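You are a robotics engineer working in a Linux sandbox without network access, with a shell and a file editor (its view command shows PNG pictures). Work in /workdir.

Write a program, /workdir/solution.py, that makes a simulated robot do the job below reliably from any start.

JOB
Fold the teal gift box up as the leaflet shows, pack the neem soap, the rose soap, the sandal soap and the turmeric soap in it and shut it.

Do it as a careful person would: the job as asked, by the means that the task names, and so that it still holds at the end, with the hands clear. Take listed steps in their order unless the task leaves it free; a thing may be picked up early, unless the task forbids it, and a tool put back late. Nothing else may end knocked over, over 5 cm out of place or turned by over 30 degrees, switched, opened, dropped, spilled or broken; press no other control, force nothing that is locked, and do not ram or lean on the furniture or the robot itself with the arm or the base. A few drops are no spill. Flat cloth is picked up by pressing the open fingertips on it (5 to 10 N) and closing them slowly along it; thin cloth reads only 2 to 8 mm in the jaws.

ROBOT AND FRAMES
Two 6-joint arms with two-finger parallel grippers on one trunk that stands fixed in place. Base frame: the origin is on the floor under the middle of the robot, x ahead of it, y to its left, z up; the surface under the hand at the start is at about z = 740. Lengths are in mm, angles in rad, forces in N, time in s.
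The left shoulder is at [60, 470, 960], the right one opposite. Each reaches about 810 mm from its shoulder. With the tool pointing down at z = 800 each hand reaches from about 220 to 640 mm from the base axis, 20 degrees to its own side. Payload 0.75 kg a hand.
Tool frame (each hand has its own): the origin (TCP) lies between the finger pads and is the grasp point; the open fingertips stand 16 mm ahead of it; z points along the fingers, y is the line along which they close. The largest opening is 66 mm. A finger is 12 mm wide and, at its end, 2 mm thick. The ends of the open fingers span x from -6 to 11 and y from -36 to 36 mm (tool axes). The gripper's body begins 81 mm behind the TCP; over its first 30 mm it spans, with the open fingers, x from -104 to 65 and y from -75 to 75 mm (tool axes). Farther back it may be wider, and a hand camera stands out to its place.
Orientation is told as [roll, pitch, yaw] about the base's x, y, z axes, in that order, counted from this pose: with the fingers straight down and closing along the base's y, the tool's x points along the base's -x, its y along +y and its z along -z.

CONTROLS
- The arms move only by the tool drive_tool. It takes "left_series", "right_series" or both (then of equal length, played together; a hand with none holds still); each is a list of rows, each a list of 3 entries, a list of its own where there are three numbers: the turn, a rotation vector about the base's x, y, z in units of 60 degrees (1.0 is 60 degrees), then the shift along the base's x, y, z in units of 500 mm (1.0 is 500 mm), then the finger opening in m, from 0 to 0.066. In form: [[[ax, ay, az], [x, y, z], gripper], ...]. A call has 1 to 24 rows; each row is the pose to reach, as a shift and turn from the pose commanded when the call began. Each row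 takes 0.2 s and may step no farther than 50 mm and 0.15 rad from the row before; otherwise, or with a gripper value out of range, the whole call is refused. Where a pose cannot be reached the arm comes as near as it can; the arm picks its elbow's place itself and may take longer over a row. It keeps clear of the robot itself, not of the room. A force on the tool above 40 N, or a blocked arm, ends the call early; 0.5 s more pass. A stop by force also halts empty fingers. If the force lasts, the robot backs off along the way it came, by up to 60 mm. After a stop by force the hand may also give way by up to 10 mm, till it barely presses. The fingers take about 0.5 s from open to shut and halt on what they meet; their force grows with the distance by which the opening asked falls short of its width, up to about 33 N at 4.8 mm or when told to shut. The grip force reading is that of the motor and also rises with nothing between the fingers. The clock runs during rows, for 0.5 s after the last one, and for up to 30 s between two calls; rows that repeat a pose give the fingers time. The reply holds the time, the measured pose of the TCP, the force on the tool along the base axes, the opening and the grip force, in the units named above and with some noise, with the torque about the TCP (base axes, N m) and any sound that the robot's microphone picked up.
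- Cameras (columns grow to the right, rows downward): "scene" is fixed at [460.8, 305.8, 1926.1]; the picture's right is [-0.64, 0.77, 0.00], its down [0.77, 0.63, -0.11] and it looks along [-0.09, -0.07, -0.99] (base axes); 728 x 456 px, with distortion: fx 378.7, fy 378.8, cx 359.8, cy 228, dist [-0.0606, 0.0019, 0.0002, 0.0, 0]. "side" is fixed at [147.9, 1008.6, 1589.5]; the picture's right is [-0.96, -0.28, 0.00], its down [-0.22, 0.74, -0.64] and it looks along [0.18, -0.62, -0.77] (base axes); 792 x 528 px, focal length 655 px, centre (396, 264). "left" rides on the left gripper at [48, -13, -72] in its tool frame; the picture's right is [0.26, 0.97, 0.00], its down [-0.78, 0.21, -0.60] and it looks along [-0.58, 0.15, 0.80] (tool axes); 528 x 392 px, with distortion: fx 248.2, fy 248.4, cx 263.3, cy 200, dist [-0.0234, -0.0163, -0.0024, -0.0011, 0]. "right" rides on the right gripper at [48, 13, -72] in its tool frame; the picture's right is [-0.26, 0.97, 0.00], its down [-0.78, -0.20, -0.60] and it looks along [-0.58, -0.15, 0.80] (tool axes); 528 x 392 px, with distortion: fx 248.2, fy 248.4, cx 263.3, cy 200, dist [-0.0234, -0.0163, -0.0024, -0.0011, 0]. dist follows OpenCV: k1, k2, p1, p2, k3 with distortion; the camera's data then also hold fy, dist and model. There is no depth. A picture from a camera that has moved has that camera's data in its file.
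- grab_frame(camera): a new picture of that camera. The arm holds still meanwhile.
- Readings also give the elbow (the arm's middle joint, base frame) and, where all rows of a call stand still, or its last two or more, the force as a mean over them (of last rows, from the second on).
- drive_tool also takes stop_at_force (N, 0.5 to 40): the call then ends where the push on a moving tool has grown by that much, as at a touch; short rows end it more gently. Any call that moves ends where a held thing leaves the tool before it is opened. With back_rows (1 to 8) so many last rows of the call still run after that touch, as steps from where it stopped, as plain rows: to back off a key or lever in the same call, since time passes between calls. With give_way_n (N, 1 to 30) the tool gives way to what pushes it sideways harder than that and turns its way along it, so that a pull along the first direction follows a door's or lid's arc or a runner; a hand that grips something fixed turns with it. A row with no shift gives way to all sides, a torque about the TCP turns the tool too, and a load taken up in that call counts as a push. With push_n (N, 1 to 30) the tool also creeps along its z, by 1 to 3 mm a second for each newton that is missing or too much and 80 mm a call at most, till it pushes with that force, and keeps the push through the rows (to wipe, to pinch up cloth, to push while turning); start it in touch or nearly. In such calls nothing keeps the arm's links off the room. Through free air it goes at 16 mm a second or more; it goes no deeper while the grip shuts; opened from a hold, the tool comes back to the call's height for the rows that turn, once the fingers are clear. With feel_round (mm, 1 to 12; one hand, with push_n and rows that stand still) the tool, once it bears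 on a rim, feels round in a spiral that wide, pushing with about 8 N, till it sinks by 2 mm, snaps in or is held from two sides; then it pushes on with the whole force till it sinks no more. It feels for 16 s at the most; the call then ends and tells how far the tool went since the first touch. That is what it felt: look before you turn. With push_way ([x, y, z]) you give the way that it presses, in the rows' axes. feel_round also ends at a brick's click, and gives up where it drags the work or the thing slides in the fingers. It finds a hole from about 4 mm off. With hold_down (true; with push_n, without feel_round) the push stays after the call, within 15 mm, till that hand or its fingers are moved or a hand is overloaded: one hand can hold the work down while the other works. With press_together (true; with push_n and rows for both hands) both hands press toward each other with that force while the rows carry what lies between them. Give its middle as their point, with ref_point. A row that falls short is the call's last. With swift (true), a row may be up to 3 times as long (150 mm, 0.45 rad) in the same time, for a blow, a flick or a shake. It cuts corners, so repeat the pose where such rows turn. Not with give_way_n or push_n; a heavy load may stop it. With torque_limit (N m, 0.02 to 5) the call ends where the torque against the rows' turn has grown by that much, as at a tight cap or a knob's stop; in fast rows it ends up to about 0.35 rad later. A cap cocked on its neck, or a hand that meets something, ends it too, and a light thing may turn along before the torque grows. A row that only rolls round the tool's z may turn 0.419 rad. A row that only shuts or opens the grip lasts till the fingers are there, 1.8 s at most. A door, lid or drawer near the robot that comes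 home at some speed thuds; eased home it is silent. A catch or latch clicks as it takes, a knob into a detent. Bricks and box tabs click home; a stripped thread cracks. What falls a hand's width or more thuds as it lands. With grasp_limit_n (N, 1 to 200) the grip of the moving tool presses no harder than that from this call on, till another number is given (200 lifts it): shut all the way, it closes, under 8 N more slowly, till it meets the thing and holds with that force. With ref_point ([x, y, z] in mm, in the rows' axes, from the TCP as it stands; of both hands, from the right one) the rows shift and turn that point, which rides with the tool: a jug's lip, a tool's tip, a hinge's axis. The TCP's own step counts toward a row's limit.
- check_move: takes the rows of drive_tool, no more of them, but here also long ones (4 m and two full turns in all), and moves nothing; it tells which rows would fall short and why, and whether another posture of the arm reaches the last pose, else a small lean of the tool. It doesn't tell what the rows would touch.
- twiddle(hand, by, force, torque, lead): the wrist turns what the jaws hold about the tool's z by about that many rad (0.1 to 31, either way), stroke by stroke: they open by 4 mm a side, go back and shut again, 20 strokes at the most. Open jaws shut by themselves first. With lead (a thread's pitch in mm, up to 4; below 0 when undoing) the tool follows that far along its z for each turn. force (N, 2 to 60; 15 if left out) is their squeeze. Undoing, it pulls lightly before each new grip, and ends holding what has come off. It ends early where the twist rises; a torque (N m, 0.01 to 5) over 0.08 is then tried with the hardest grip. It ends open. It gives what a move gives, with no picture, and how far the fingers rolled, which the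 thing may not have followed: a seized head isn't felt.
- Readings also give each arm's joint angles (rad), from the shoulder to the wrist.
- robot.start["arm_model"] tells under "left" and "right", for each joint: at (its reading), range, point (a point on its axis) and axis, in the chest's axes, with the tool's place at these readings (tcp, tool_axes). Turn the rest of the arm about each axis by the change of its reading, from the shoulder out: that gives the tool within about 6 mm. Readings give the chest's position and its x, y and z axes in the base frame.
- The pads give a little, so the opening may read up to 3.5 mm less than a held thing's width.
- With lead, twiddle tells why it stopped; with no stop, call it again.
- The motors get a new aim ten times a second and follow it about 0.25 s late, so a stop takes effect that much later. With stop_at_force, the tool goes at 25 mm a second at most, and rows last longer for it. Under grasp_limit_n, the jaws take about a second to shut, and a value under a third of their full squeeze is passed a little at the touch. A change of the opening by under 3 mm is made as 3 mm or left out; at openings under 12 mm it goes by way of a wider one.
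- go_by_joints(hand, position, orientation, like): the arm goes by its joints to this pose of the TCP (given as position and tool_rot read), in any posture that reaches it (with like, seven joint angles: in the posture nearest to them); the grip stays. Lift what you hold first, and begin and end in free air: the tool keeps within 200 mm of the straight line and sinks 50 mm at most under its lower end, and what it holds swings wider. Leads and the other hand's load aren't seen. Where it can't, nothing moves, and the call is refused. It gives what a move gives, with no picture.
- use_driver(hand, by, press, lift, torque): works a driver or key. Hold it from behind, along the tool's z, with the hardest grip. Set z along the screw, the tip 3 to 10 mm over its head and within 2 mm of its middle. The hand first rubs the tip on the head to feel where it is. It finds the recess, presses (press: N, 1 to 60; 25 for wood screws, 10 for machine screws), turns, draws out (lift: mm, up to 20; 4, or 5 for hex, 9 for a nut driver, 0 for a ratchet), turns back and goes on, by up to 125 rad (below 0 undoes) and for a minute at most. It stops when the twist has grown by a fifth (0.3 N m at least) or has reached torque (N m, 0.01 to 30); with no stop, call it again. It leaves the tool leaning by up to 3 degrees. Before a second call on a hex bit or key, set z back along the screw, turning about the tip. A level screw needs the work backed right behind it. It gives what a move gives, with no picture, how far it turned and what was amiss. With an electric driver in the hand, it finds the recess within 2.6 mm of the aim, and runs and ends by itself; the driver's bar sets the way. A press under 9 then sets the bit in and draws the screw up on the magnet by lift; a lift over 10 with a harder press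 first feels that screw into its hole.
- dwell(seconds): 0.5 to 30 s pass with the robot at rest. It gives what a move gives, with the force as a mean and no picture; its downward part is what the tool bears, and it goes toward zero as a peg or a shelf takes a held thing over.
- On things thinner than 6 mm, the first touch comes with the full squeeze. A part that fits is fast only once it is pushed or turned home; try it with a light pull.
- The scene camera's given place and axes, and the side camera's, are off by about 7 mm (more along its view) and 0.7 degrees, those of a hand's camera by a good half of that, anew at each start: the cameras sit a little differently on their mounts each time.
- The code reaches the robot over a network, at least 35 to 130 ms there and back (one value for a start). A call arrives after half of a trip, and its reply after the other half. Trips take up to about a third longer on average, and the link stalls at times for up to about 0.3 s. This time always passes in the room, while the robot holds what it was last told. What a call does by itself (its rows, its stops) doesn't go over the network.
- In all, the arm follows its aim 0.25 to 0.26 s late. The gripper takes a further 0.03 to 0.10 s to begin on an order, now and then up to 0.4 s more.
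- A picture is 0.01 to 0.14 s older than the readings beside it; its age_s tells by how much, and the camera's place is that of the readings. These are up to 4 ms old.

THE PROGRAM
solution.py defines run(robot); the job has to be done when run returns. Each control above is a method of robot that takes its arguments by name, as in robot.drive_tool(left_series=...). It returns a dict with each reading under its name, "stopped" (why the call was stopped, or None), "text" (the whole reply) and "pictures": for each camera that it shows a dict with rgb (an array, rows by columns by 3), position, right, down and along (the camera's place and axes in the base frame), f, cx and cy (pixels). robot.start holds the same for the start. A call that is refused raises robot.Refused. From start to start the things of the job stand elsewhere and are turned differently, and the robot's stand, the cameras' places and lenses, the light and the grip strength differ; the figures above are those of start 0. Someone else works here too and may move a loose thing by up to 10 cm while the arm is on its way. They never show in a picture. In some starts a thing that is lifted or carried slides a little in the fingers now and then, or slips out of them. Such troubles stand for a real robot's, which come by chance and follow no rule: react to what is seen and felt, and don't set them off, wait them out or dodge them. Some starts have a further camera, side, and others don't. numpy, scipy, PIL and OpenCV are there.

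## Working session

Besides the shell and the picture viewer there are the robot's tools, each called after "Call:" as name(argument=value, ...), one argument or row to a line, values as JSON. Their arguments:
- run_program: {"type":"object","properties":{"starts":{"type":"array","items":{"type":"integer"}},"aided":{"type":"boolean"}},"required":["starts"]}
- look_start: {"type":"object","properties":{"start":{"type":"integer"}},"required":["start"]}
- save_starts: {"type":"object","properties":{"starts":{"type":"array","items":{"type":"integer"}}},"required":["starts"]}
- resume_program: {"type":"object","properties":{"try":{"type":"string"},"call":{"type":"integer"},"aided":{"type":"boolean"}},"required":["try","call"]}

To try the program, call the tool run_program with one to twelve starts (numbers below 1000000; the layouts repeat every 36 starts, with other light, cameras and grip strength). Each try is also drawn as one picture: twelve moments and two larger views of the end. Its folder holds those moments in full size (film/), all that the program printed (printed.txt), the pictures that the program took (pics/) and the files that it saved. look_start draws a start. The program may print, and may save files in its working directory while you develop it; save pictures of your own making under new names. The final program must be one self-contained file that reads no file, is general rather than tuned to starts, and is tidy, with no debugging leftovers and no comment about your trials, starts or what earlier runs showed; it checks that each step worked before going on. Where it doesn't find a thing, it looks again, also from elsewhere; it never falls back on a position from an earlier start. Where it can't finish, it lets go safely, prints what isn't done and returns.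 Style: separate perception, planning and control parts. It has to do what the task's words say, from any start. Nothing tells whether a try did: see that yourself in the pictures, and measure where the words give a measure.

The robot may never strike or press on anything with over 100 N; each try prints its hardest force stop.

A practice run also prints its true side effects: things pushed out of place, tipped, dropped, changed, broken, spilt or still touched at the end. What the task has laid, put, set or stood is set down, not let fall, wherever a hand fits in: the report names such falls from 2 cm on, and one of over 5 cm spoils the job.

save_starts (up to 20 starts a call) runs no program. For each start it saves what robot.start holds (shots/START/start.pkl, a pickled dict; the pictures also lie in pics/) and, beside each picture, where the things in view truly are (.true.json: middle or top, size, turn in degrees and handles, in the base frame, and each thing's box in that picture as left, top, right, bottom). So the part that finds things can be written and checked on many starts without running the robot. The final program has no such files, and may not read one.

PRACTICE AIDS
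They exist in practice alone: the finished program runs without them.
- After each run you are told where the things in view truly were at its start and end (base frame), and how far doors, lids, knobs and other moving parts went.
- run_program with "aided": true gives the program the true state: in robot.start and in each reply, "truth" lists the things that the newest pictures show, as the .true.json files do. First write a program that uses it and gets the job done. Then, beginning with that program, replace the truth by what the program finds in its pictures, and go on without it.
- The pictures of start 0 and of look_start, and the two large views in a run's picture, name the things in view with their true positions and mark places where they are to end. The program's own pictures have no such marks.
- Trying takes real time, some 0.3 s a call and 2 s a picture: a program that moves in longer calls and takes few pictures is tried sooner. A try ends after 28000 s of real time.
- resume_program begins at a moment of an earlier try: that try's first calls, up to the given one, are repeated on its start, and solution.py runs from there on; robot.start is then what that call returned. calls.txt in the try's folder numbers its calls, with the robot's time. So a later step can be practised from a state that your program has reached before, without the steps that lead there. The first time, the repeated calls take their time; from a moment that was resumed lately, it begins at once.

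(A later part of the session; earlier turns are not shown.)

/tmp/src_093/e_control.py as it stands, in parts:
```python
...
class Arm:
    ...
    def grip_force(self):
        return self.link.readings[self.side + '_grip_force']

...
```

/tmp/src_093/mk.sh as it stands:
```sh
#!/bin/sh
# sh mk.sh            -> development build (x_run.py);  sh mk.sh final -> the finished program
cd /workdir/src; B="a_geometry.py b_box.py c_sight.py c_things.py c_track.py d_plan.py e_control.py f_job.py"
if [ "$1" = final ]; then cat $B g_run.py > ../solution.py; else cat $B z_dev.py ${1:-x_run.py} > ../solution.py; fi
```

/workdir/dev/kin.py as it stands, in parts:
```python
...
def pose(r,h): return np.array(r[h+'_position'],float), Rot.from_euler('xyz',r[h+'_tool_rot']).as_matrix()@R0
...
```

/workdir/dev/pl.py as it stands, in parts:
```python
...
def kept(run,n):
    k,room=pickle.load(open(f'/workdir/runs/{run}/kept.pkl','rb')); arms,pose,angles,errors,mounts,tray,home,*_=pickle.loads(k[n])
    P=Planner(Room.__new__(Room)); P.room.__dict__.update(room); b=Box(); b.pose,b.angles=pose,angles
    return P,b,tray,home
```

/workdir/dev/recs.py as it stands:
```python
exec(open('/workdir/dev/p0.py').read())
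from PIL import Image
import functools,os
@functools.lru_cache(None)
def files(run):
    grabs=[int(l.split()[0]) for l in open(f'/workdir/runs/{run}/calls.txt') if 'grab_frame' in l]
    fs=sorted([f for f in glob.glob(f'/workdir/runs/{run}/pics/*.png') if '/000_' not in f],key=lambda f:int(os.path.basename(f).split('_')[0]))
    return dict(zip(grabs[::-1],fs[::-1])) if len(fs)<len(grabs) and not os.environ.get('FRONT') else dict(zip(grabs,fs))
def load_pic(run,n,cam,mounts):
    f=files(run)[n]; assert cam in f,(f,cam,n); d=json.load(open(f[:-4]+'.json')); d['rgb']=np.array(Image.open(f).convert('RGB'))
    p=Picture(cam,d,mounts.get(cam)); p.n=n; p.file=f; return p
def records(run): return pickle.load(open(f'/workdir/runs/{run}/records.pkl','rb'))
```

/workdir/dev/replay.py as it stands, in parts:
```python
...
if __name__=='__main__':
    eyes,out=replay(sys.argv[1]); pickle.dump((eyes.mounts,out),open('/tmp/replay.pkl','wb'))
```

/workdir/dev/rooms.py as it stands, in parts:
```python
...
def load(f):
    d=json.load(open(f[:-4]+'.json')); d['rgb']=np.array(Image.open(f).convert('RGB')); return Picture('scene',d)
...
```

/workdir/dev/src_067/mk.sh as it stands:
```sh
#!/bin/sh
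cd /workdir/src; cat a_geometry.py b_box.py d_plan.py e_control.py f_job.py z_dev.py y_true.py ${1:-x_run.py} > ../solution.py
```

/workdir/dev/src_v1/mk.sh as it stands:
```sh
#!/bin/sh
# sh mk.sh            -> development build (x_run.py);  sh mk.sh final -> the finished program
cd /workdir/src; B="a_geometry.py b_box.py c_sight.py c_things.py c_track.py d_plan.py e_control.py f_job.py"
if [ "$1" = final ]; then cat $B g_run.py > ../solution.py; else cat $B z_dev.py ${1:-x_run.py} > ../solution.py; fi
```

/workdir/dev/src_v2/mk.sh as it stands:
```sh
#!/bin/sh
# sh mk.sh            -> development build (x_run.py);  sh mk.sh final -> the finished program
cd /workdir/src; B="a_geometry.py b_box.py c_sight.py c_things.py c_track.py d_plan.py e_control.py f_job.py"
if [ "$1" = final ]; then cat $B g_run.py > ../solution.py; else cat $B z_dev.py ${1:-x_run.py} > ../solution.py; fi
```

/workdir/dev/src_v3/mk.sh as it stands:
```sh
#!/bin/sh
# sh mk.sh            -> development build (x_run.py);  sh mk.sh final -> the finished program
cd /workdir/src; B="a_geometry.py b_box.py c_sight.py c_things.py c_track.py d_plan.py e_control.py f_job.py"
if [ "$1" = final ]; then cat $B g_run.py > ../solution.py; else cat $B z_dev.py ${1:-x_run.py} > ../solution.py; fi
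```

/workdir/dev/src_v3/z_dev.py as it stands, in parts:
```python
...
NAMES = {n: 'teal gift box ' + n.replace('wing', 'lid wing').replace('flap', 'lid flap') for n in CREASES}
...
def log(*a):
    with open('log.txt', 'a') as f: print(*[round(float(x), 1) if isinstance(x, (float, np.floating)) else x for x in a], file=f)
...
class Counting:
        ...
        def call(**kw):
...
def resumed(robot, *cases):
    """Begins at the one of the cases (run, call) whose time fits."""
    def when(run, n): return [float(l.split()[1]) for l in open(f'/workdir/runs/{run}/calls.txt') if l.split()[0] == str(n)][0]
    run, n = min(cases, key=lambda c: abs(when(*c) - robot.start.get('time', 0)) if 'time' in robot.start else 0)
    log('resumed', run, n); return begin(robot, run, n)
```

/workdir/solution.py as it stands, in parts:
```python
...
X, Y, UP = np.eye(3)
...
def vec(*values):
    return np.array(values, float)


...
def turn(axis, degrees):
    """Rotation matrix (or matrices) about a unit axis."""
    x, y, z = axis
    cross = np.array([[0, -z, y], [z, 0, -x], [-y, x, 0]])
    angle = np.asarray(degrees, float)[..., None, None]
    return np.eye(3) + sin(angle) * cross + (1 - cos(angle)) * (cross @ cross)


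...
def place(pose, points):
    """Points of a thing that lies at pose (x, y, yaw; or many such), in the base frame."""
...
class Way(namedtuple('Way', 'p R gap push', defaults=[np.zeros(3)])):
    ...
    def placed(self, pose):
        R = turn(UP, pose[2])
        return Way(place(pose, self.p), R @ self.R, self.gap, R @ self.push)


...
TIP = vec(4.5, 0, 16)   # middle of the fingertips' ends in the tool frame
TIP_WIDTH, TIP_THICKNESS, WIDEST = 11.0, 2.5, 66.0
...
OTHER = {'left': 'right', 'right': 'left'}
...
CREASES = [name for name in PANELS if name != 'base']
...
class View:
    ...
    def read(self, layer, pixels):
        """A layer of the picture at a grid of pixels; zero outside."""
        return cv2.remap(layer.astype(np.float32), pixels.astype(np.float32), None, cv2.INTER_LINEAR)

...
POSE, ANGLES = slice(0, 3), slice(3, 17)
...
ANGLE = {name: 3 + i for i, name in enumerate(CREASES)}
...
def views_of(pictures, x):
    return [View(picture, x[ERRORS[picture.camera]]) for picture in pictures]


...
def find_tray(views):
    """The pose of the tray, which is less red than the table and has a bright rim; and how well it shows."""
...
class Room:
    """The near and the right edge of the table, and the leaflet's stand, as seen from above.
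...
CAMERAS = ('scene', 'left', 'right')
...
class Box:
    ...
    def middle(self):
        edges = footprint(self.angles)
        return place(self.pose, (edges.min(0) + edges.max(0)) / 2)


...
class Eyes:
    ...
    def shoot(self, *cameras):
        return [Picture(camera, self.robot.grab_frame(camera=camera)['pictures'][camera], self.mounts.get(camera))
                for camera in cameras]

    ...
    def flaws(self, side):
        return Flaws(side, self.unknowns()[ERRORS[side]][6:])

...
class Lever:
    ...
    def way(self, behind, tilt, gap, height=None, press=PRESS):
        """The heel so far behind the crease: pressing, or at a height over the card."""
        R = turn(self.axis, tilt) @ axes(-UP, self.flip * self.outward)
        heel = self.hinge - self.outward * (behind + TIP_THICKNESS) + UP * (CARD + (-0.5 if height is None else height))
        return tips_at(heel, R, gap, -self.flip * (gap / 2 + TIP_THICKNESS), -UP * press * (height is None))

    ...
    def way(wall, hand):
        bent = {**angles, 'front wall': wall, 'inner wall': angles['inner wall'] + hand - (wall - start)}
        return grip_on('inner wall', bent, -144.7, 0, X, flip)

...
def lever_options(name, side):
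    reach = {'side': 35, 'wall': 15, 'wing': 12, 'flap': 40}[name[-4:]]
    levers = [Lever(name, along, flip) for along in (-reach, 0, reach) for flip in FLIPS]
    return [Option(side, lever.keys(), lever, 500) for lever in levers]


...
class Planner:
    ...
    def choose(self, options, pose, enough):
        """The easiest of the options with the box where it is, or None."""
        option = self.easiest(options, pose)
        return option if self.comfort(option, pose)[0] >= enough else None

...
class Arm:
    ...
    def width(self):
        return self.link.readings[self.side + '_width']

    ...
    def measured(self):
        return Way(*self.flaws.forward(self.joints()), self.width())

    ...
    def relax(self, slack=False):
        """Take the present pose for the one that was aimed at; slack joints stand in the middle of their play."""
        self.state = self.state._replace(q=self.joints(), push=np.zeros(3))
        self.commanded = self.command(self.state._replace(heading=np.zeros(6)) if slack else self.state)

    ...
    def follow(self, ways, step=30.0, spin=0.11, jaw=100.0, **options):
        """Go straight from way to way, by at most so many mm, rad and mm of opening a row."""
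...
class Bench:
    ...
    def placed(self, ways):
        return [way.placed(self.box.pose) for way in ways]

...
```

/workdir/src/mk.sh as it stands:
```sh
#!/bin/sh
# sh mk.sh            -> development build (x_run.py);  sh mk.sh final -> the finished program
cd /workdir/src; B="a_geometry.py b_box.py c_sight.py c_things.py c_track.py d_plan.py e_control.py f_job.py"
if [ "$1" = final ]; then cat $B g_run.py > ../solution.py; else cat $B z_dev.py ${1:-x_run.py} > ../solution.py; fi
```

```bash
cd /workdir; cat dev/p0.py; (FRONT=1 python3 dev/replay.py 116_start1048 2>&1 | head -14; cp /tmp/replay.pkl /tmp/replay1048.pkl) & (sed 's#/tmp/replay.pkl#/tmp/replay1043.pkl#' dev/replay.py > /tmp/replay2.py; FRONT=1 python3 /tmp/replay2.py 116_start1043 > /tmp/r1043.txt 2>&1); wait; echo; head -20 /tmp/r1043.txt
```

```text
import sys,time,pickle,json,glob; sys.path.insert(0,'/workdir'); sys.path.insert(0,'/workdir/dev')
exec(''.join(open('/workdir/src/'+f).read() for f in('a_geometry.py','b_box.py','c_sight.py','c_things.py','c_track.py')))
np.set_printoptions(linewidth=220,suppress=True,precision=1)
def mount_of(start,h):
    c=Picture(h,start['pictures'][h]); R=Rotation.from_euler('xyz',start[h+'_tool_rot']).as_matrix()@FINGERS_DOWN
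    return R.T@(c.p-start[h+'_position']),R.T@c.R
def draw(pics,x,reach=2,zoom=1):
    out=[]
    for v in views_of(pics,x):
        im=cv2.resize(v.picture.rgb[...,::-1].astype(np.uint8),None,fx=zoom,fy=zoom,interpolation=cv2.INTER_CUBIC); sh=Shape(x)
        for P in sh.polygons: cv2.polylines(im,[np.int32(((v.pixels(along_outline(P,10))+.5)*zoom-.5)*8)],True,(0,255,255),1,cv2.LINE_AA,3)
        for t in sh.match(v,reach).target: cv2.circle(im,tuple(np.int32((t+.5)*zoom)),1,(0,0,255),-1)
        out.append(im)
    return out
4 True stroke [371.5 148.5  20. ] {}
18 True stroke [372.4 150.7  19.9] {}
27 True  [372.3 150.9  19.9] {}
38 True  [372.5 150.9  19.9] {}
48 True  [339.3 108.7  19.6] {}
92 True stroke [336.4 107.8  19.8] {}
106 True stroke [337.4 107.8  19.8] {'ls': 7}
120 False stroke [337.4 107.8  19.8] {'ls': 7}
132 False stroke [337.4 107.8  19.8] {'ls': 7}
144 False stroke [337.4 107.8  19.8] {'ls': 7}
158 False stroke [337.4 107.8  19.8] {'ls': 7}

4 True stroke [299.8 158.   15.8] {}
18 True stroke [296.9 153.7  16. ] {}
29 True  [296.8 153.9  16. ] {}
42 True  [302.8  86.9  16.7] {}
86 True stroke [302.8  87.7  16.5] {}
98 True  [342.7  95.3  16.6] {}
112 True stroke [350.2  83.6  18.5] {'ls': 21}
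125 True stroke [352.6  78.3  18.4] {'ls': 39}
140 True stroke [352.7  76.1  18.2] {'ls': 83, 'lfe': -4, 'lbe': -6}
156 True stroke [354.3  71.6  18.3] {'ls': 83, 'lfe': -5, 'lbe': -6}
168 True  [371.3 -51.2  24.8] {'ls': 84, 'lfe': -5, 'lbe': -6}
183 True stroke [370.9 -51.4  24.6] {'ls': 85, 'lfe': -5, 'lbe': -6}
199 True stroke [369.2 -49.2  25.1] {'ls': 84, 'lfe': -5, 'lbe': -6, 'rs': 4}
214 False stroke [369.2 -49.2  25.1] {'ls': 84, 'lfe': -5, 'lbe': -6, 'rs': 4}
226 False stroke [369.2 -49.2  25.1] {'ls': 84, 'lfe': -5, 'lbe': -6, 'rs': 4}
238 False stroke [369.2 -49.2  25.1] {'ls': 84, 'lfe': -5, 'lbe': -6, 'rs': 4}
246 False stroke [369.2 -49.2  25.1] {'ls': 84, 'lfe': -5, 'lbe': -6, 'rs': 4}
```

```bash
cd /workdir; grep -n "^265 " runs/106_start134/calls.txt; cat src/x_prise.py; sed -n 260,479p src/d_plan.py
```

```text
265:265 550.9 s grab_frame
def tips(job, arm, lever):
    m = arm.measured(); back = turn(UP, -job.box.pose[2]); out = []
    for s in (-1, 1):
        p = m.p + m.R @ (TIP + vec(0, s * lever.flip * (m.gap / 2 + 1.2), 0)); l = back @ (p - place(job.box.pose, 0 * X))
        out += [(l - lever.hinge) @ lever.outward, l[2]]
    return out
def state(job, arm, lever, name=None):
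    a = ''
    if name:
        th = {}
        for p in job.eyes.shoot('scene'): th.update(p.truth)
        a = f" A{th[NAMES[name]]['now']:.0f}" if NAMES[name] in th else ' A?'
    hx, hz, tx, tz = tips(job, arm, lever)
    return f'[h{hx:.1f},{hz:.1f} t{tz:.1f} w{arm.width():.1f} g{arm.grip_force():.0f}{a}]'
def trial(job, name, along, tilt, force, bias):
    lever = Lever(name, along, 1); arm = job.take('left'); behind = lever.close; span = lever.depth + behind; o = f'{tilt} {force} {bias} '
    job.land(arm, lever.way(behind, 0, span + 4))
    arm.follow(job.placed([lever.way(behind, tilt, span + 4)] * 2 + [lever.way(behind, tilt, span).opened(span - 10)] * 4), grasp_limit_n=force); o += state(job, arm, lever)
    ways = job.placed([w._replace(push=w.push + lever.outward * bias) for w in lever.prising(behind, tilt, arm.width())])
    cuts = (0, 4, 5, 6, 7)
    for a, b in zip(cuts, cuts[1:]):
        arm.follow(ways[a:b]); o += f' {b}' + state(job, arm, lever, name) + str(np.int32(turn(UP, -job.box.pose[2]) @ job.link.readings['left_force'])[0])
        if arm.width() < arm.state.gap + 1 and arm.grip_force() < 1.5: break
    log(o)
    job.leave(arm, lever, behind, 5 + 3 * (b - 4))
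    job.look(job.as_before(name))
def run(robot):
    job = begin(robot, '085_start19', 677)
    for tilt, force, bias in [(-2.8, 11, 4), (-3.4, 7, 0), (-2.8, 16, 0), (-2.2, 7, -4), (-2.8, 7, -4), (-2.8, 11, -4), (-2.8, 11, -8), (-2.8, 16, -8), (-2.2, 7, 0)]:
        with suppress(Blocked): trial(job, 'flap', 40, tilt, force, bias)
        if job.box.angles['flap'] > 9: break


def front_leaving_ways():
    """From the top of the front wall out from under the flap."""
    clear = front_holding_way().shifted(UP * 3)
    return [clear, clear.backed(80)]


def flap_reaching_ways(on_flap):
    """To the flap's crease from the front."""
    return [on_flap.shifted(vec(-50, 0, 35)), on_flap.shifted(UP * 20), on_flap]


def flap_tucking_ways(lid, flap):
    """Bends the flap well in and takes it down behind the inner wall; then leaves it there and presses the lid home."""
    lid, flap = np.clip(lid, 63, 72), np.clip(flap + 5, 20, 50)
    keys = [(lid, flap, 30, 0), (0.6 * lid + 21, 118, 30, 3.5), (73, 118, 29, 3.5), (80, 100, 17, 2),
            (81, 40, 22, 0), (92, 10, 22, 0)]
    ways = [flap_pushing_way(*stop) for stop in through(keys, 5)]
    return ways[:16], ways[16:]


def lid_pressing_way(flip):
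    """One finger on top of the front wall and the other on the lid, which it presses flush with that."""
    return tips_at(vec(-49, 0, 52), axes(-UP, flip * X), 26, push=-8 * UP)


def box_pushing_way(flip):
    """Open fingers against the front wall."""
    R = axes(vec(sin(35), 0, -cos(35)), flip * Y)
    return tips_at(vec(-68, 0, 28) - corner_lead(R, X), R, WIDEST)


def viewing_way(x, y, height, heading, lean):
    """The open hand at a place over the table, its camera looking along the heading."""
    ahead = turn(UP, heading) @ X
    return Way(vec(x, y, TABLE + height), axes(ahead * sin(lean) - UP * cos(lean), np.cross(UP, ahead)), WIDEST)


def watching_way(x, y, height, target):
    """The open hand at a place, its camera seeing the target through the gap between the fingers."""
    dx, dy = target[:2] - (x, y)
    slant = np.degrees(np.arctan2(np.hypot(dx, dy) + 48, height + 72))
    return viewing_way(x, y, height, np.degrees(np.arctan2(dy, dx)), np.clip(slant - 58, -22, 20))


def calibrating_ways(side):
    """Views of the blank in the middle of the table, from postures that tell the joints' errors apart."""
    s = sign(side)
    return [viewing_way(x, s * y, 150, s * heading, lean) for x, y, heading, lean in (
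        (420, 160, -135, 25), (240, 160, -135, -25), (280, 80, -30, 25), (280, -40, 30, -25),
        (460, 60, 30, 25), (480, 120, 120, -25))]


# Where the hands wait (x, y, height). The right arm stays low and stretched, for a drying rack hangs over it.
PARKING = {'left': (270, 400, 340), 'right': (470, -360, 260)}
LOOKOUTS = ((440, 220, 240), (330, 130, 220), (460, 100, 220))   # for the left hand; mirrored for the right


def lookout_ways(sides, lookouts, targets):
    return {side: [watching_way(x, sign(side) * y, height, target) for x, y, height in lookouts for target in targets]
            for side in sides}


Option = namedtuple('Option', 'side ways choice farthest', defaults=[900.0])   # one manner of doing a step
FLIPS = (1, -1)   # the two ways round of a pair of fingers


def lever_options(name, side):
    reach = {'side': 35, 'wall': 15, 'wing': 12, 'flap': 40}[name[-4:]]
    levers = [Lever(name, along, flip) for along in (-reach, 0, reach) for flip in FLIPS]
    return [Option(side, lever.keys(), lever, 500) for lever in levers]


def ear_options(name, angles, side):
    stops = np.linspace(angles[name], 152, 6)
    return [Option(side, with_approach(ear_ways(name, angles, flip, stops)), flip) for flip in FLIPS]


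def holding_options(side, u, lean, force):
    places = (0,) if 0 < u < 60 else (-30, 0, 30)
    return [Option(side, [holding_way(u, v, lean, flip, force), holding_way(u, v, min(lean, 25), flip, 0).shifted(UP * 70)], None)
            for flip in FLIPS for v in places]


def front_steps(angles):
    """The options for holding the box down, rolling the front wall, pressing it home and, before all that, raising it."""
    return [holding_options('left', 48, 45, 16),
            [Option('right', Roller(flip).keys(), Roller(flip)) for flip in FLIPS],
            [Option('right', [seating_way(flip)], None) for flip in FLIPS],
            [Option('right', with_approach(wall_raising_ways(angles, flip)[0][::4]), flip) for flip in FLIPS]]


def back_steps(angles):
    """The options for holding the box down, pushing the back wall upright and, before that, raising it off the table."""
    return [[Option('right', [base_holding_way(), base_holding_way().shifted(UP * 70)], None)],
            [Option('left', sum(lid_lowering_ways(30, 1)[:2], [])[::2], None)],
            [Option('left', with_approach(lid_raising_ways(angles, flip)[0][::5]), flip) for flip in FLIPS]]


def soap_steps():
    return [[Option('right', [soap_way(vec(u, v + off, CARD), 90, flip, 44)], flip) for flip in FLIPS]
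            for u, v, off in SOAP_PLACES]


def lid_steps():
    """The options for the right hand and the left one in shutting the lid."""
    tucking = sum(flap_tucking_ways(61, 35), [])[::5]
    return [[Option('right', [*front_leaving_ways(), *flap_reaching_ways(tucking[0]), *tucking], None)],
            [Option('left', sum(lid_lowering_ways(46, 2), [])[::3] + wing_leaving_ways()[::3] + backing_ways(), None)]]


def room_from_lid(way, angles):
    """How far a hand that comes down to a way stays from the edges of the lid, its wings and the flap."""
    edges = (footprint(angles, ('lid', 'flap', 'left wing', 'right wing')) - way.p) @ way.R
    blocks = HAND_BLOCKS + [block((-27, 27), (-40, 40), (-72, 16))]
    return min(np.maximum(corners.min(0) - (0, 0, 999) - edges, edges - corners.max(0)).max(1).min() for corners in blocks)


class Planner:
    """Judges steps by the joint travel and the room that they leave to spare, and finds places for them."""
    AMPLE = 0.18

    def __init__(self, room):
        self.room = room

    def comfort(self, option, poses):
        poses = np.atleast_2d(poses)
        worst, roll = np.full(len(poses), 1.0), None
        for way in option.ways:
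            p, R = place(poses, way.p), turn(UP, poses[:, 2]) @ way.R
            q = inverse(option.side, p, R)
            hand = p[:, None] + hand_points(max(way.gap, 30)) @ np.swapaxes(R, 1, 2)
            off_platform = np.maximum(hand[..., 0] - PLATFORM_FRONT, hand[..., 2] - PLATFORM_TOP)
            spare = [np.minimum(off_platform, self.room.off_stand(hand)).min(1) + 3,
                     option.farthest - np.linalg.norm((p - SHOULDER[option.side])[:, :2], axis=1)]
            if way.push.any():
                spare.append(self.room.on_table(p) - way.gap / 2)
            bent = np.nan_to_num(np.minimum(q[:, 2] - UPPER_ARM_BEND, q[:, 4]) - 0.22)   # elbow and wrist are not to be straight
            worst = np.minimum.reduce([worst, joint_margin(q), bent, np.min(spare, 0) / 120])
            if roll is not None:   # the wrist cannot pass the end of its roll
                worst[np.abs(q[:, 5] - roll) > np.pi] = -1
            roll = q[:, 5]
        return worst

    def easiest(self, options, poses):
        return max(options, key=lambda option: self.comfort(option, poses).min())

    def choose(self, options, pose, enough):
        """The easiest of the options with the box where it is, or None."""
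        option = self.easiest(options, pose)
        return option if self.comfort(option, pose)[0] >= enough else None

    def clearance(self, poses, angles, trays):
        """Of the box at these poses, from trays, leaflet, the robot's platform and the table's edges."""
        poses, edges = np.atleast_2d(poses), footprint(angles)
        points = place(poses, edges)
        high = points[:, edges[:, 2] > PLATFORM_UNDERSIDE - TABLE - 8, 0]
        spare = [self.room.off_stand(points).min(1) - 10, self.room.on_table(poses) - 50,
                 high.min(1, initial=999) - PLATFORM_FRONT]
        return np.min(spare + [outside(points, tray, TRAY).min(1) for tray in trays], 0)

    def box_place(self, steps, angles, trays, usual, turnable=True):
        """A pose near the usual one at which each step has an easy option, and nothing is in the way."""
        yaws = usual[2] + (np.arange(-40, 41, 5) if turnable else np.zeros(1))
        poses = block(np.arange(270, 461, 10), np.arange(-110, 331, 10), yaws)
        clear = self.clearance(poses, angles, trays)
        keep = clear >= min(12, clear.max())
        poses, clear = poses[keep], clear[keep]
        ease = np.min([np.max([self.comfort(option, poses) for option in options], 0) for options in steps], 0)
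        away = np.linalg.norm((poses - usual) * (1, 1, 3), axis=1)
        return poses[np.argmax(1500 * np.minimum(ease, self.AMPLE) + 3 * np.minimum(clear, 25) - away)]

    def carrying(self, box, goal, trays):
        """A grip on a standing wall, and the poses through which it takes the box towards the goal."""
        angles, grips = box.angles, []
        for flip in (1, -1):
            for wall in ('left side', 'right side'):
                if angles[wall] > 55:
                    held = {**angles, wall: stood_up(angles[wall])}
                    grips += [grip_on(wall, held, u, sign(wall) * 127.5, -sign(wall) * Y, flip) for u in (-32, 0, 32)]
        room = np.minimum([room_from_lid(grip, angles) for grip in grips], 20)
        grips = [grip for grip, spare in zip(grips, room) if spare > room.max() - 5]
        t = np.linspace(0, 1, 13)
        early, late = np.minimum(2 * t, 1), np.maximum(2 * t - 1, 0)
        paths = [box.pose + (goal - box.pose) * np.c_[shift, shift, spin]
                 for shift, spin in ((t, t), (early, t), (t, late), (t, early), (late, t))]
        path = max(paths, key=lambda poses: min(8, self.clearance(poses[1:], angles, trays).min()))
        options = [Option(side, [grip, grip.backed(APPROACH)], None) for side in SHOULDER for grip in grips]
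        ease = np.array([np.minimum.accumulate(self.comfort(option, path)) for option in options])
        for option, row in zip(options, ease):   # the wrist cannot pass the end of its roll on the way
            ways = [option.ways[0].placed(pose) for pose in path]
            roll = inverse(option.side, np.array([w.p for w in ways]), np.array([w.R for w in ways]))[:, 5]
            row[1:][np.cumsum(np.abs(np.diff(roll)) > 2) > 0] = -1
        count = int((ease.max(0) >= np.clip(ease[:, 1].max(), 0.015, 0.05)).sum())
        if count < 2:
            raise Blocked('no hand can move the box')
        return options[int(np.argmax(ease[:, count - 1]))], path[:count]

    def tray_place(self, tray, boxes, room, farthest):
        """A place near the tray's, within the right arm's reach, that leaves room for boxes (pose, angles)."""
        poses = block(np.arange(310, 721, 10), np.arange(-480, 0, 10), [tray[2]])
        poses = poses[(self.room.on_table(poses) >= 70) & (np.linalg.norm(poses[:, :2] - SHOULDER['right'][:2], axis=1) < farthest)]
        clear = outside(np.concatenate([place(pose, footprint(angles)) for pose, angles in boxes]), poses, TRAY).min(1)
        return poses[np.argmax(20 * np.minimum(clear, room) - np.linalg.norm(poses - tray, axis=1))]


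def free_spot(tray, soaps):
    """The offset from the tray's middle, as small as may be, at which a finger has room between the soaps."""
    offsets = block(np.arange(-60, 61, 3), np.arange(-60, 61, 3), [0])
    room = np.min([outside(offsets + tray, soap, SOAP) for soap in soaps] + [np.full(len(offsets), 25)], 0)
    return offsets[np.argmax(np.minimum(room, 14) * 8 + room - 0.3 * np.linalg.norm(offsets, axis=1))]


def tray_way(pose, yaw_of_hand):
    """Shut fingers press on the middle of the tray, leaning outwards as far as the reach demands."""
    outward = (vec(*pose[:2], 0) - SHOULDER['right']) * (1, 1, 0)
    lean = np.interp(np.linalg.norm(outward), (540, 690), (0, 36))
    R = axes(unit(outward) * sin(lean) - UP * cos(lean), turn(UP, yaw_of_hand) @ Y)
    return tips_at(vec(*pose[:2], TABLE + TRAY_FLOOR - 0.5), R, 0, push=-8 * UP, lowest=True)
```

```bash
cd /workdir
cat > dev/mkkept.py <<'E'
# mkkept.py RUN REPLAY.pkl LOOKCALL call... : kept.pkl for a final-build try (state of the look that begins at LOOKCALL)
exec(open('/workdir/dev/recs.py').read())
run=sys.argv[1]; mounts,out=pickle.load(open(sys.argv[2],'rb')); g,before,guess,x=[o for o in out if o[0][0]==int(sys.argv[3])][0]
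F=files(run); cam=lambda n:os.path.basename(F[n]).split('_')[1][:-4]
ns=[n for n in sorted(F) if 6<n<=out[1][0][-1]]; pics=[load_pic(run,n,cam(n),mounts) for n in ns]
room=Room(views_of(pics,out[1][3])); home=find_tray(views_of(pics,out[1][3]))[0]
tray=find_tray(views_of([load_pic(run,n,cam(n),mounts) for n in g],x))[0]; print(home,tray)
errors=x[ANGLES.stop:]; angles={n:x[ANGLE[n]] for n in CREASES}
state=pickle.dumps(({}, x[POSE].copy(), angles, errors, mounts, tray, home, {}, [0,0,0], {n for n in CREASES if n.endswith(('side','ear'))}))
pickle.dump(({int(n):state for n in sys.argv[4:]}, room.__dict__), open(f'/workdir/runs/{run}/kept.pkl','wb'))
E
FRONT=1 python3 dev/mkkept.py 116_start1048 /tmp/replay1048.pkl 106 108 115 116 117; FRONT=1 python3 dev/mkkept.py 116_start1043 /tmp/replay1043.pkl 199 201 209 210
cat > src/x_stuck.py <<'E'
def tips(job, arm, lever):
    m = arm.measured(); back = turn(UP, -job.box.pose[2]); out = []
    for s in (-1, 1):
        p = m.p + m.R @ (TIP + vec(0, s * lever.flip * (m.gap / 2 + TIP_THICKNESS), 0)); l = back @ (p - place(job.box.pose, 0 * X))
        out += [(l - lever.hinge) @ lever.outward, l[2]]
    z = back @ m.R[:, 2]; out.append(np.degrees(np.arctan2(-z @ lever.outward, -z[2])))
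    return out
def state(job, arm, lever, tag, cams=('scene',)):
    th = {}
    for p in job.eyes.shoot(*cams): th.update(p.truth)
    hx, hz, tx, tz, tilt = tips(job, arm, lever); b = th.get('teal gift box', {}); r = job.link.readings
    log(job.link.robot.n, tag, f'heel {hx:.1f},{hz:.1f} toe {tz:.1f} tilt {tilt:.0f} w{arm.width():.1f} g{arm.grip_force():.0f} F', np.int32(turn(UP, -job.box.pose[2]) @ r[arm.side + '_force']),
        'box', b.get('centre'), b.get('tilt'), 'side', th.get(NAMES[arm.side + ' side'], {}).get('now'), (r['stopped'] or '')[:60])
def start(robot, *cases):
    job = resumed(robot, *cases)
    side = 'left' if job.box.angles['left side'] < 50 else 'right'
    for k, a in job.arms.items(): a.flaws = job.eyes.flaws(k); a.relax(slack=bool(robot.start.get('stopped')))
    job.watching = {OTHER[side]: job.box.middle()}
    lever = job.planner.choose(lever_options(side + ' side', side), job.box.pose, 0).choice
    log(side, lever.hinge, lever.flip, job.box.pose); log(robot.start.get('text', '')[:700])
    return job, job.arms[side], lever
def run(robot):
    job, arm, lever = start(robot, ('116_start1048', 117), ('116_start1043', 210)); behind = 12
    state(job, arm, lever, 'start', CAMERAS)
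    tilt = abs(tips(job, arm, lever)[4])
    def go(tag, ways, **k):
        try: arm.follow(job.placed(ways), **k)
        except Blocked as why: log('blocked', why)
        state(job, arm, lever, tag, CAMERAS)
    go('open', [lever.way(behind, tilt, WIDEST, press=4)], jaw=8)
    go('rock', [lever.way(behind, s * tilt, WIDEST, h) for s, h in ((1, 0), (.75, 0), (.5, 0))], step=20)
    go('up25', [lever.way(behind, .5 * tilt, WIDEST, h) for h in (3, 25)], step=20)
    go('up60', [lever.way(behind, .3 * tilt, WIDEST, 60)], step=20)
    print(open('log.txt').read())
E
cd src; sh mk.sh x_stuck.py; python3 -c "import ast;ast.parse(open('/workdir/solution.py').read())"
```

```text
[ 556.  -268.    22.4] [ 582.5 -286.    23.3]
[ 473.5 -163.    89.1] [ 604.5 -266.    90. ]
```

Call:
resume_program(
  try="116_start1048",
  call=117,
  aided=true,
)

```text
start 1048: the program ran to its end; ended at 247 s after 19 calls; force stops 2, the hardest at 40 N; side effects: none; picture: runs/118_start1048/film.png
truly, at the start (base frame, mm): teal gift box middle [370.0, 152.0, 741.0], turned -70.0 degrees; neem soap middle [577.0, -205.0, 754.0], turned -64.0 degrees; teal gift box inside top [372.0, 153.0, 743.0], turned -70.0 degrees; rose soap middle [500.0, -238.0, 754.0], turned -69.0 degrees; sandal soap middle [618.0, -300.0, 754.0], turned -71.0 degrees; turmeric soap middle [541.0, -333.0, 754.0], turned -65.0 degrees; teal gift box right front ear middle [327.0, 3.0, 741.0], turned to -0.0 degrees (shut 90.0, open 0.0); teal gift box right side middle [414.0, 35.0, 741.0], turned to 0.0 degrees (shut 90.0, open 0.0); teal gift box front wall middle [285.0, 121.0, 741.0], turned to -0.0 degrees (shut 90.0, open 0.0); teal gift box wall top middle [260.0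, 111.0, 741.0], turned to -0.0 degrees (shut 90.0, open 0.0); teal gift box inner wall middle [234.0, 102.0, 741.0], turned to -0.0 degrees (shut 90.0, open 0.0); teal gift box right back ear middle [499.0, 66.0, 741.0], turned to 0.0 degrees (shut 90.0, open 0.0); teal gift box back wall middle [455.0, 184.0, 741.0], turned to -0.0 degrees (shut 90.0, open 0.0); teal gift box left front ear middle [240.0, 238.0, 741.0], turned to -0.0 degrees (shut 90.0, open 0.0); teal gift box left side middle [327.0, 270.0, 741.0], turned to 0.0 degrees (shut 90.0, open 0.0); teal gift box right lid wing middle [578.0, 107.0, 741.0], turned to 0.0 degrees (shut 90.0, open 0.0)
truly, at the end (base frame, mm): teal gift box middle [340.0, 109.0, 742.0], turned -70.0 degrees; neem soap middle [595.0, -246.0, 754.0], turned -66.0 degrees; teal gift box inside top [341.0, 110.0, 743.0], turned -70.0 degrees; rose soap middle [526.0, -257.0, 754.0], turned -69.0 degrees; sandal soap middle [644.0, -319.0, 754.0], turned -71.0 degrees; turmeric soap middle [567.0, -352.0, 754.0], turned -65.0 degrees; teal gift box left side middle [298.0, 223.0, 755.0], turned to 33.4 degrees (shut 90.0, open 0.0); teal gift box left front ear middle [211.0, 192.0, 755.0], turned to 0.0 degrees (shut 90.0, open 0.0); teal gift box left back ear middle [383.0, 254.0, 755.0], turned to 0.0 degrees (shut 90.0, open 0.0); teal gift box front wall middle [254.0, 78.0, 742.0], turned to 0.0 degrees (shut 90.0, open 0.0); teal gift box back wall middle [425.0, 140.0, 742.0], turned to 0.0 degrees (shut 90.0, open 0.0); teal gift box wall top middle [229.0, 69.0, 742.0], turned to -0.0 degrees (shut 90.0, open 0.0); teal gift box left lid wing middle [469.0, 279.0, 742.0], turned to 0.3 degrees (shut 90.0, open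 0.0); teal gift box inner wall middle [204.0, 59.0, 742.0], turned to -0.0 degrees (shut 90.0, open 0.0); teal gift box lid middle [505.0, 170.0, 742.0], turned to -0.0 degrees (shut 90.0, open 0.0); teal gift box right side middle [383.0, -9.0, 742.0], turned to 0.0 degrees (shut 90.0, open 0.0)
truly, parts that move: teal gift box right front ear turns from 90 (shut) to 0 (open) degrees: -0 at the start, -0 to -0 on the way, 0 at the end; teal gift box right side turns from 90 (shut) to 0 (open) degrees: 0 at the start, 0 to 0 on the way, 0 at the end; teal gift box front wall turns from 90 (shut) to 0 (open) degrees: -0 at the start, -0 to -0 on the way, 0 at the end; teal gift box wall top turns from 90 (shut) to 0 (open) degrees: -0 at the start, -0 to -0 on the way, -0 at the end; teal gift box inner wall turns from 90 (shut) to 0 (open) degrees: -0 at the start, -0 to -0 on the way, -0 at the end; teal gift box right back ear turns from 90 (shut) to 0 (open) degrees: 0 at the start, 0 to 0 on the way, 0 at the end; teal gift box back wall turns from 90 (shut) to 0 (open) degrees: -0 at the start, -0 to 0.6 on the way, 0 at the end; teal gift box left front ear turns from 90 (shut) to 0 (open) degrees: -0 at the start, -0 to -0 on the way, 0 at the end
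resumed 116_start1048 117
left [  0. 102.   0.] -1 [337. 108.  20.]
time: 238.8
left_position: [305.5, 192.2, 780.6]
left_tool_rot: [-0.822, 0.01, -2.846]
left_force: [-2.2, 4.3, 2.5]
left_moment: [-0.24, -0.11, -0.1]
left_width: 65.2
left_grip_force: 0.1
left_joint angles: [0.97, 0.894, 0.0, 1.344, -0.232, 1.7, -1.806]
left_elbow: [213.0, 246.0, 1102.0]
right_position: [469.4, -360.2, 1006.0]
right_tool_rot: [-0.014, 0.019, 1.803]
right_force: [-1.9, 0.3, -0.9]
right_moment: [0.11, -0.11, 0.01]
right_width: 66.0
right_grip_force: 0.0
right_joint angles: [0.272, 0.218, 0.0, 1.466, -0.021, 1.443, -1.531]
right_elbow: [179.0, -437.1, 1240.1]
left joints allow a turn about the tool's z of: [1.222, -4.712]
chest position: [0.0, -0.1, 959.9]
chest axes: [[1.0, 0.
120 start heel -22.6,2.9 toe 53.6 tilt -46 w65.2 g0 F [0 4 2] box [343.0, 103.0, 743.0] 1 side 33.4 stopped in row 2 (left hand): the force on the tool passed i
124 open heel -18.0,2.9 toe 53.3 tilt -46 w65.6 g0 F [  2 -19   0] box [341.0, 106.0, 741.0] 0 side 33.4 
128 rock heel -15.8,3.5 toe 31.1 tilt -23 w65.6 g0 F [  2 -13   1] box [340.0, 108.0, 741.0] 0 side 33.4 
132 up25 heel -11.7,22.3 toe 50.8 tilt -24 w66.0 g0 F [ 0 -3 -8] box [340.0, 109.0, 742.0] 0 side 33.4 
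136 up60 heel -12.5,56.9 toe 74.8 tilt -15 w66.0 g0 F [  4 -15  -7] box [340.0, 109.0, 742.0] 0 side 33.4
```

Call:
resume_program(
  try="116_start1043",
  call=210,
  aided=true,
)

```text
start 1043: the program ran to its end; ended at 419 s after 19 calls; force stops 1, the hardest at 40 N; side effects: soap dish was pushed out of place; picture: runs/119_start1043/film.png
truly, at the start (base frame, mm): teal gift box middle [292.0, 153.0, 741.0], turned -74.0 degrees; neem soap middle [520.0, -205.0, 754.0], turned -177.0 degrees; teal gift box inside top [293.0, 153.0, 743.0], turned -74.0 degrees; rose soap middle [519.0, -121.0, 754.0], turned 178.0 degrees; sandal soap middle [416.0, -205.0, 754.0], turned 176.0 degrees; turmeric soap middle [415.0, -121.0, 754.0], turned -178.0 degrees; teal gift box back wall middle [379.0, 177.0, 741.0], turned to -0.0 degrees (shut 90.0, open 0.0); teal gift box right back ear middle [413.0, 56.0, 741.0], turned to 0.0 degrees (shut 90.0, open 0.0); teal gift box lid middle [461.0, 200.0, 741.0], turned to -0.0 degrees (shut 90.0, open 0.0); teal gift box right lid wing middle [495.0, 91.0, 741.0], turned to 0.0 degrees (shut 90.0, open 0.0); teal gift box right side middle [326.0, 32.0, 741.0], turned to 0.0 degrees (shut 90.0, open 0.0); guest soap tray middle [467.0, -163.0, 747.0], turned 90.0 degrees; teal gift box left back ear middle [345.0, 298.0, 741.0], turned to 0.0 degrees (shut 90.0, open 0.0); teal gift box lid flap middle [539.0, 222.0, 741.0], turned to 0.0 degrees (shut 90.0, open 0.0); teal gift box left lid wing middle [433.0, 312.0, 741.0], turned to 0.0 degrees (shut 90.0, open 0.0); teal gift box front wall middle [204.0, 128.0, 741.0], turned to -0.0 degrees (shut 90.0, open 0.0)
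truly, at the end (base frame, mm): teal gift box middle [362.0, -52.0, 742.0], turned -65.0 degrees; neem soap middle [651.0, -306.0, 754.0], turned -177.0 degrees; teal gift box inside top [363.0, -51.0, 743.0], turned -65.0 degrees; rose soap middle [650.0, -222.0, 754.0], turned 178.0 degrees; sandal soap middle [547.0, -306.0, 754.0], turned 176.0 degrees; turmeric soap middle [546.0, -222.0, 754.0], turned -178.0 degrees; teal gift box right side middle [413.0, -164.0, 752.0], turned to 25.2 degrees (shut 90.0, open 0.0); teal gift box right front ear middle [329.0, -202.0, 752.0], turned to 0.3 degrees (shut 90.0, open 0.0); teal gift box right back ear middle [495.0, -126.0, 752.0], turned to 0.0 degrees (shut 90.0, open 0.0); teal gift box front wall middle [279.0, -90.0, 742.0], turned to 0.1 degrees (shut 90.0, open 0.0); teal gift box wall top middle [254.0, -101.0, 742.0], turned to -0.0 degrees (shut 90.0, open 0.0); teal gift box inner wall middle [230.0, -112.0, 742.0], turned to 0.0 degrees (shut 90.0, open 0.0); teal gift box back wall middle [444.0, -14.0, 742.0], turned to -0.0 degrees (shut 90.0, open 0.0); teal gift box right lid wing middle [572.0, -81.0, 742.0], turned to 0.4 degrees (shut 90.0, open 0.0); teal gift box left side middle [318.0, 42.0, 766.0], turned to 85.0 degrees (shut 90.0, open 0.0); teal gift box left front ear middle [233.0, 7.0, 765.0], turned to -7.7 degrees (shut 90.0, open 0.0)
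truly, parts that move: teal gift box back wall turns from 90 (shut) to 0 (open) degrees: -0 at the start, -0.3 to -0 on the way, -0 at the end; teal gift box right back ear turns from 90 (shut) to 0 (open) degrees: 0 at the start, 0 to 0.1 on the way, 0 at the end; teal gift box lid turns from 90 (shut) to 0 (open) degrees: -0 at the start, -0 to 0.2 on the way, 0.2 at the end; teal gift box right lid wing turns from 90 (shut) to 0 (open) degrees: 0 at the start, 0 to 0.4 on the way, 0.4 at the end; teal gift box right side turns from 90 (shut) to 0 (open) degrees: 0 at the start, 0 to 57.7 on the way, 25.2 at the end; teal gift box left back ear turns from 90 (shut) to 0 (open) degrees: 0 at the start, -21.5 to 0 on the way, -7.6 at the end; teal gift box lid flap turns from 90 (shut) to 0 (open) degrees: 0 at the start, 0 to 0 on the way, 0 at the end; teal gift box left lid wing turns from 90 (shut) to 0 (open) degrees: 0 at the start, 0 to 0.1 on the way, 0.1 at the end
resumed 116_start1043 210
right [ -35. -102.    0.] 1 [369. -49.  25.]
time: 412.4
left_position: [261.8, 397.1, 1084.9]
left_tool_rot: [-0.059, 0.096, -1.281]
left_force: [1.6, -0.6, 1.9]
left_mean force: [0.98, -0.52, 0.74]
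left_moment: [0.06, 0.08, 0.01]
left_width: 65.6
left_grip_force: 0.0
left_joint angles: [0.382, -0.405, 0.0, 1.894, -0.038, 1.758, -0.904]
left_elbow: [1.2, 493.8, 1258.9]
right_position: [373.0, -146.9, 777.6]
right_tool_rot: [0.817, 0.019, -2.686]
right_force: [-5.2, -9.3, 1.9]
right_mean force: [-0.27, -17.14, 23.92]
right_moment: [0.43, -0.02, 0.22]
right_width: 53.6
right_grip_force: 0.1
right_joint angles: [1.072, 0.922, 0.0, 1.292, -0.651, 1.489, -2.271]
right_elbow: [191.0, -228.0, 1093.9]
chest position: [-0.2, -0.0, 959.9]
chest
213 start heel -22.6,2.2 toe 43.3 tilt -45 w53.6 g0 F [-8 -6  1] box [362.0, -44.0, 742.0] 0 side 25.2 stopped (right hand): the force on the tool passed its limit
217 open heel -18.5,2.6 toe 51.6 tilt -44 w65.6 g0 F [15 14  0] box [361.0, -48.0, 741.0] 0 side 25.2 
221 rock heel -14.7,2.9 toe 30.2 tilt -23 w66.0 g0 F [12  8 -3] box [362.0, -52.0, 741.0] 0 side 25.2 
225 up25 heel -12.0,23.6 toe 50.8 tilt -23 w66.0 g0 F [ 0  0 -8] box [362.0, -52.0, 742.0] 0 side 25.2 
229 up60 heel -12.9,57.6 toe 74.8 tilt -14 w66.0 g0 F [15  7 -3] box [362.0, -52.0, 742.0] 0 side 25.2
```

```bash
cd /workdir/src; python3 - <<'E'
s=open('x_stuck.py').read()
a=s.index("    go('open'"); b=s.index("    print(open")
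s=s[:a]+"""    go('open', [lever.way(behind + 8, tilt, WIDEST, 0)], jaw=8)
    go('up25', [lever.way(behind + 8, tilt, WIDEST, h) for h in (3, 25)], step=20)
    go('up60', [lever.way(behind + 8, .3 * tilt, WIDEST, 60)], step=20)
    go('down', [lever.way(behind + 8, s * tilt, WIDEST, h) for s, h in ((1, 25), (1, 3), (1, 0))], step=20)
    go('rock', [lever.way(behind, s * tilt, WIDEST, h) for s, h in ((1, 0), (.75, 0), (.5, 0))], step=20)
    go('up60', [lever.way(behind, s * tilt, WIDEST, h) for s, h in ((.5, 3), (.5, 25), (.3, 60))], step=20)
"""+s[b:]
s=s.replace("; log(robot.start.get('text', '')[:700])","")
open('x_stuck.py','w').write(s)
E
sh mk.sh x_stuck.py
```

```text
(no output)
```

Call:
resume_program(
  try="116_start1048",
  call=117,
  aided=true,
)

```text
start 1048: the program ran to its end; ended at 253 s after 27 calls; force stops 1, the hardest at 40 N; side effects: none; picture: runs/120_start1048/film.png
truly, at the start (base frame, mm): teal gift box middle [370.0, 152.0, 741.0], turned -70.0 degrees; neem soap middle [577.0, -205.0, 754.0], turned -64.0 degrees; teal gift box inside top [372.0, 153.0, 743.0], turned -70.0 degrees; rose soap middle [500.0, -238.0, 754.0], turned -69.0 degrees; sandal soap middle [618.0, -300.0, 754.0], turned -71.0 degrees; turmeric soap middle [541.0, -333.0, 754.0], turned -65.0 degrees; teal gift box right front ear middle [327.0, 3.0, 741.0], turned to -0.0 degrees (shut 90.0, open 0.0); teal gift box right side middle [414.0, 35.0, 741.0], turned to 0.0 degrees (shut 90.0, open 0.0); teal gift box front wall middle [285.0, 121.0, 741.0], turned to -0.0 degrees (shut 90.0, open 0.0); teal gift box wall top middle [260.0, 111.0, 741.0], turned to -0.0 degrees (shut 90.0, open 0.0); teal gift box inner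 wall middle [234.0, 102.0, 741.0], turned to -0.0 degrees (shut 90.0, open 0.0); teal gift box right back ear middle [499.0, 66.0, 741.0], turned to 0.0 degrees (shut 90.0, open 0.0); teal gift box back wall middle [455.0, 184.0, 741.0], turned to -0.0 degrees (shut 90.0, open 0.0); teal gift box left front ear middle [240.0, 238.0, 741.0], turned to -0.0 degrees (shut 90.0, open 0.0); teal gift box left side middle [327.0, 270.0, 741.0], turned to 0.0 degrees (shut 90.0, open 0.0); teal gift box right lid wing middle [578.0, 107.0, 741.0], turned to 0.0 degrees (shut 90.0, open 0.0)
truly, at the end (base frame, mm): teal gift box middle [337.0, 111.0, 742.0], turned -70.0 degrees; neem soap middle [595.0, -246.0, 754.0], turned -66.0 degrees; teal gift box inside top [339.0, 111.0, 743.0], turned -70.0 degrees; rose soap middle [526.0, -257.0, 754.0], turned -69.0 degrees; sandal soap middle [644.0, -319.0, 754.0], turned -71.0 degrees; turmeric soap middle [567.0, -352.0, 754.0], turned -65.0 degrees; teal gift box left side middle [297.0, 225.0, 755.0], turned to 33.1 degrees (shut 90.0, open 0.0); teal gift box left front ear middle [210.0, 194.0, 755.0], turned to -0.1 degrees (shut 90.0, open 0.0); teal gift box left back ear middle [382.0, 255.0, 755.0], turned to -0.0 degrees (shut 90.0, open 0.0); teal gift box front wall middle [252.0, 80.0, 742.0], turned to 0.6 degrees (shut 90.0, open 0.0); teal gift box back wall middle [423.0, 141.0, 742.0], turned to -0.0 degrees (shut 90.0, open 0.0); teal gift box wall top middle [226.0, 71.0, 742.0], turned to 0.1 degrees (shut 90.0, open 0.0); teal gift box inner wall middle [201.0, 62.0, 742.0], turned to 0.2 degrees (shut 90.0, open 0.0); teal gift box left lid wing middle [468.0, 279.0, 742.0], turned to 0.8 degrees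 (shut 90.0, open 0.0); teal gift box lid middle [504.0, 170.0, 742.0], turned to -0.0 degrees (shut 90.0, open 0.0); teal gift box right side middle [380.0, -8.0, 742.0], turned to 0.0 degrees (shut 90.0, open 0.0)
truly, parts that move: teal gift box right front ear turns from 90 (shut) to 0 (open) degrees: -0 at the start, -0 to -0 on the way, -0 at the end; teal gift box right side turns from 90 (shut) to 0 (open) degrees: 0 at the start, -0.1 to 0 on the way, 0 at the end; teal gift box front wall turns from 90 (shut) to 0 (open) degrees: -0 at the start, -0 to 0.7 on the way, 0.6 at the end; teal gift box wall top turns from 90 (shut) to 0 (open) degrees: -0 at the start, -0 to 0.1 on the way, 0.1 at the end; teal gift box inner wall turns from 90 (shut) to 0 (open) degrees: -0 at the start, -0 to 0.2 on the way, 0.2 at the end; teal gift box right back ear turns from 90 (shut) to 0 (open) degrees: 0 at the start, 0 to 0 on the way, 0 at the end; teal gift box back wall turns from 90 (shut) to 0 (open) degrees: -0 at the start, -1.2 to 0.6 on the way, -0 at the end; teal gift box left front ear turns from 90 (shut) to 0 (open) degrees: -0 at the start, -0.1 to -0 on the way, -0.1 at the end
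resumed 116_start1048 117
left [  0. 102.   0.] -1 [337. 108.  20.]
120 start heel -22.6,2.9 toe 53.6 tilt -46 w65.2 g0 F [0 4 2] box [343.0, 103.0, 743.0] 1 side 33.4 stopped in row 2 (left hand): the force on the tool passed i
124 open heel -22.7,3.1 toe 54.0 tilt -46 w65.6 g0 F [ 0 -7  0] box [343.0, 102.0, 742.0] 0 side 33.4 
128 up25 heel -18.8,21.4 toe 73.3 tilt -47 w66.0 g0 F [  3 -18 -10] box [341.0, 106.0, 761.0] 1 side 33.4 
132 up60 heel -21.0,57.2 toe 75.0 tilt -15 w66.0 g0 F [  4 -13  -5] box [341.0, 103.0, 742.0] 0 side 33.1 
136 down heel -23.7,3.7 toe 54.3 tilt -46 w65.4 g0 F [-4 17  9] box [341.0, 103.0, 741.0] 0 side 33.1 
140 rock heel -17.0,3.6 toe 30.9 tilt -23 w65.6 g0 F [  4 -14   0] box [338.0, 109.0, 741.0] 0 side 33.1 
144 up60 heel -12.8,56.7 toe 74.6 tilt -15 w66.0 g0 F [  4 -14  -5] box [337.0, 111.0, 742.0] 0 side 33.1
```

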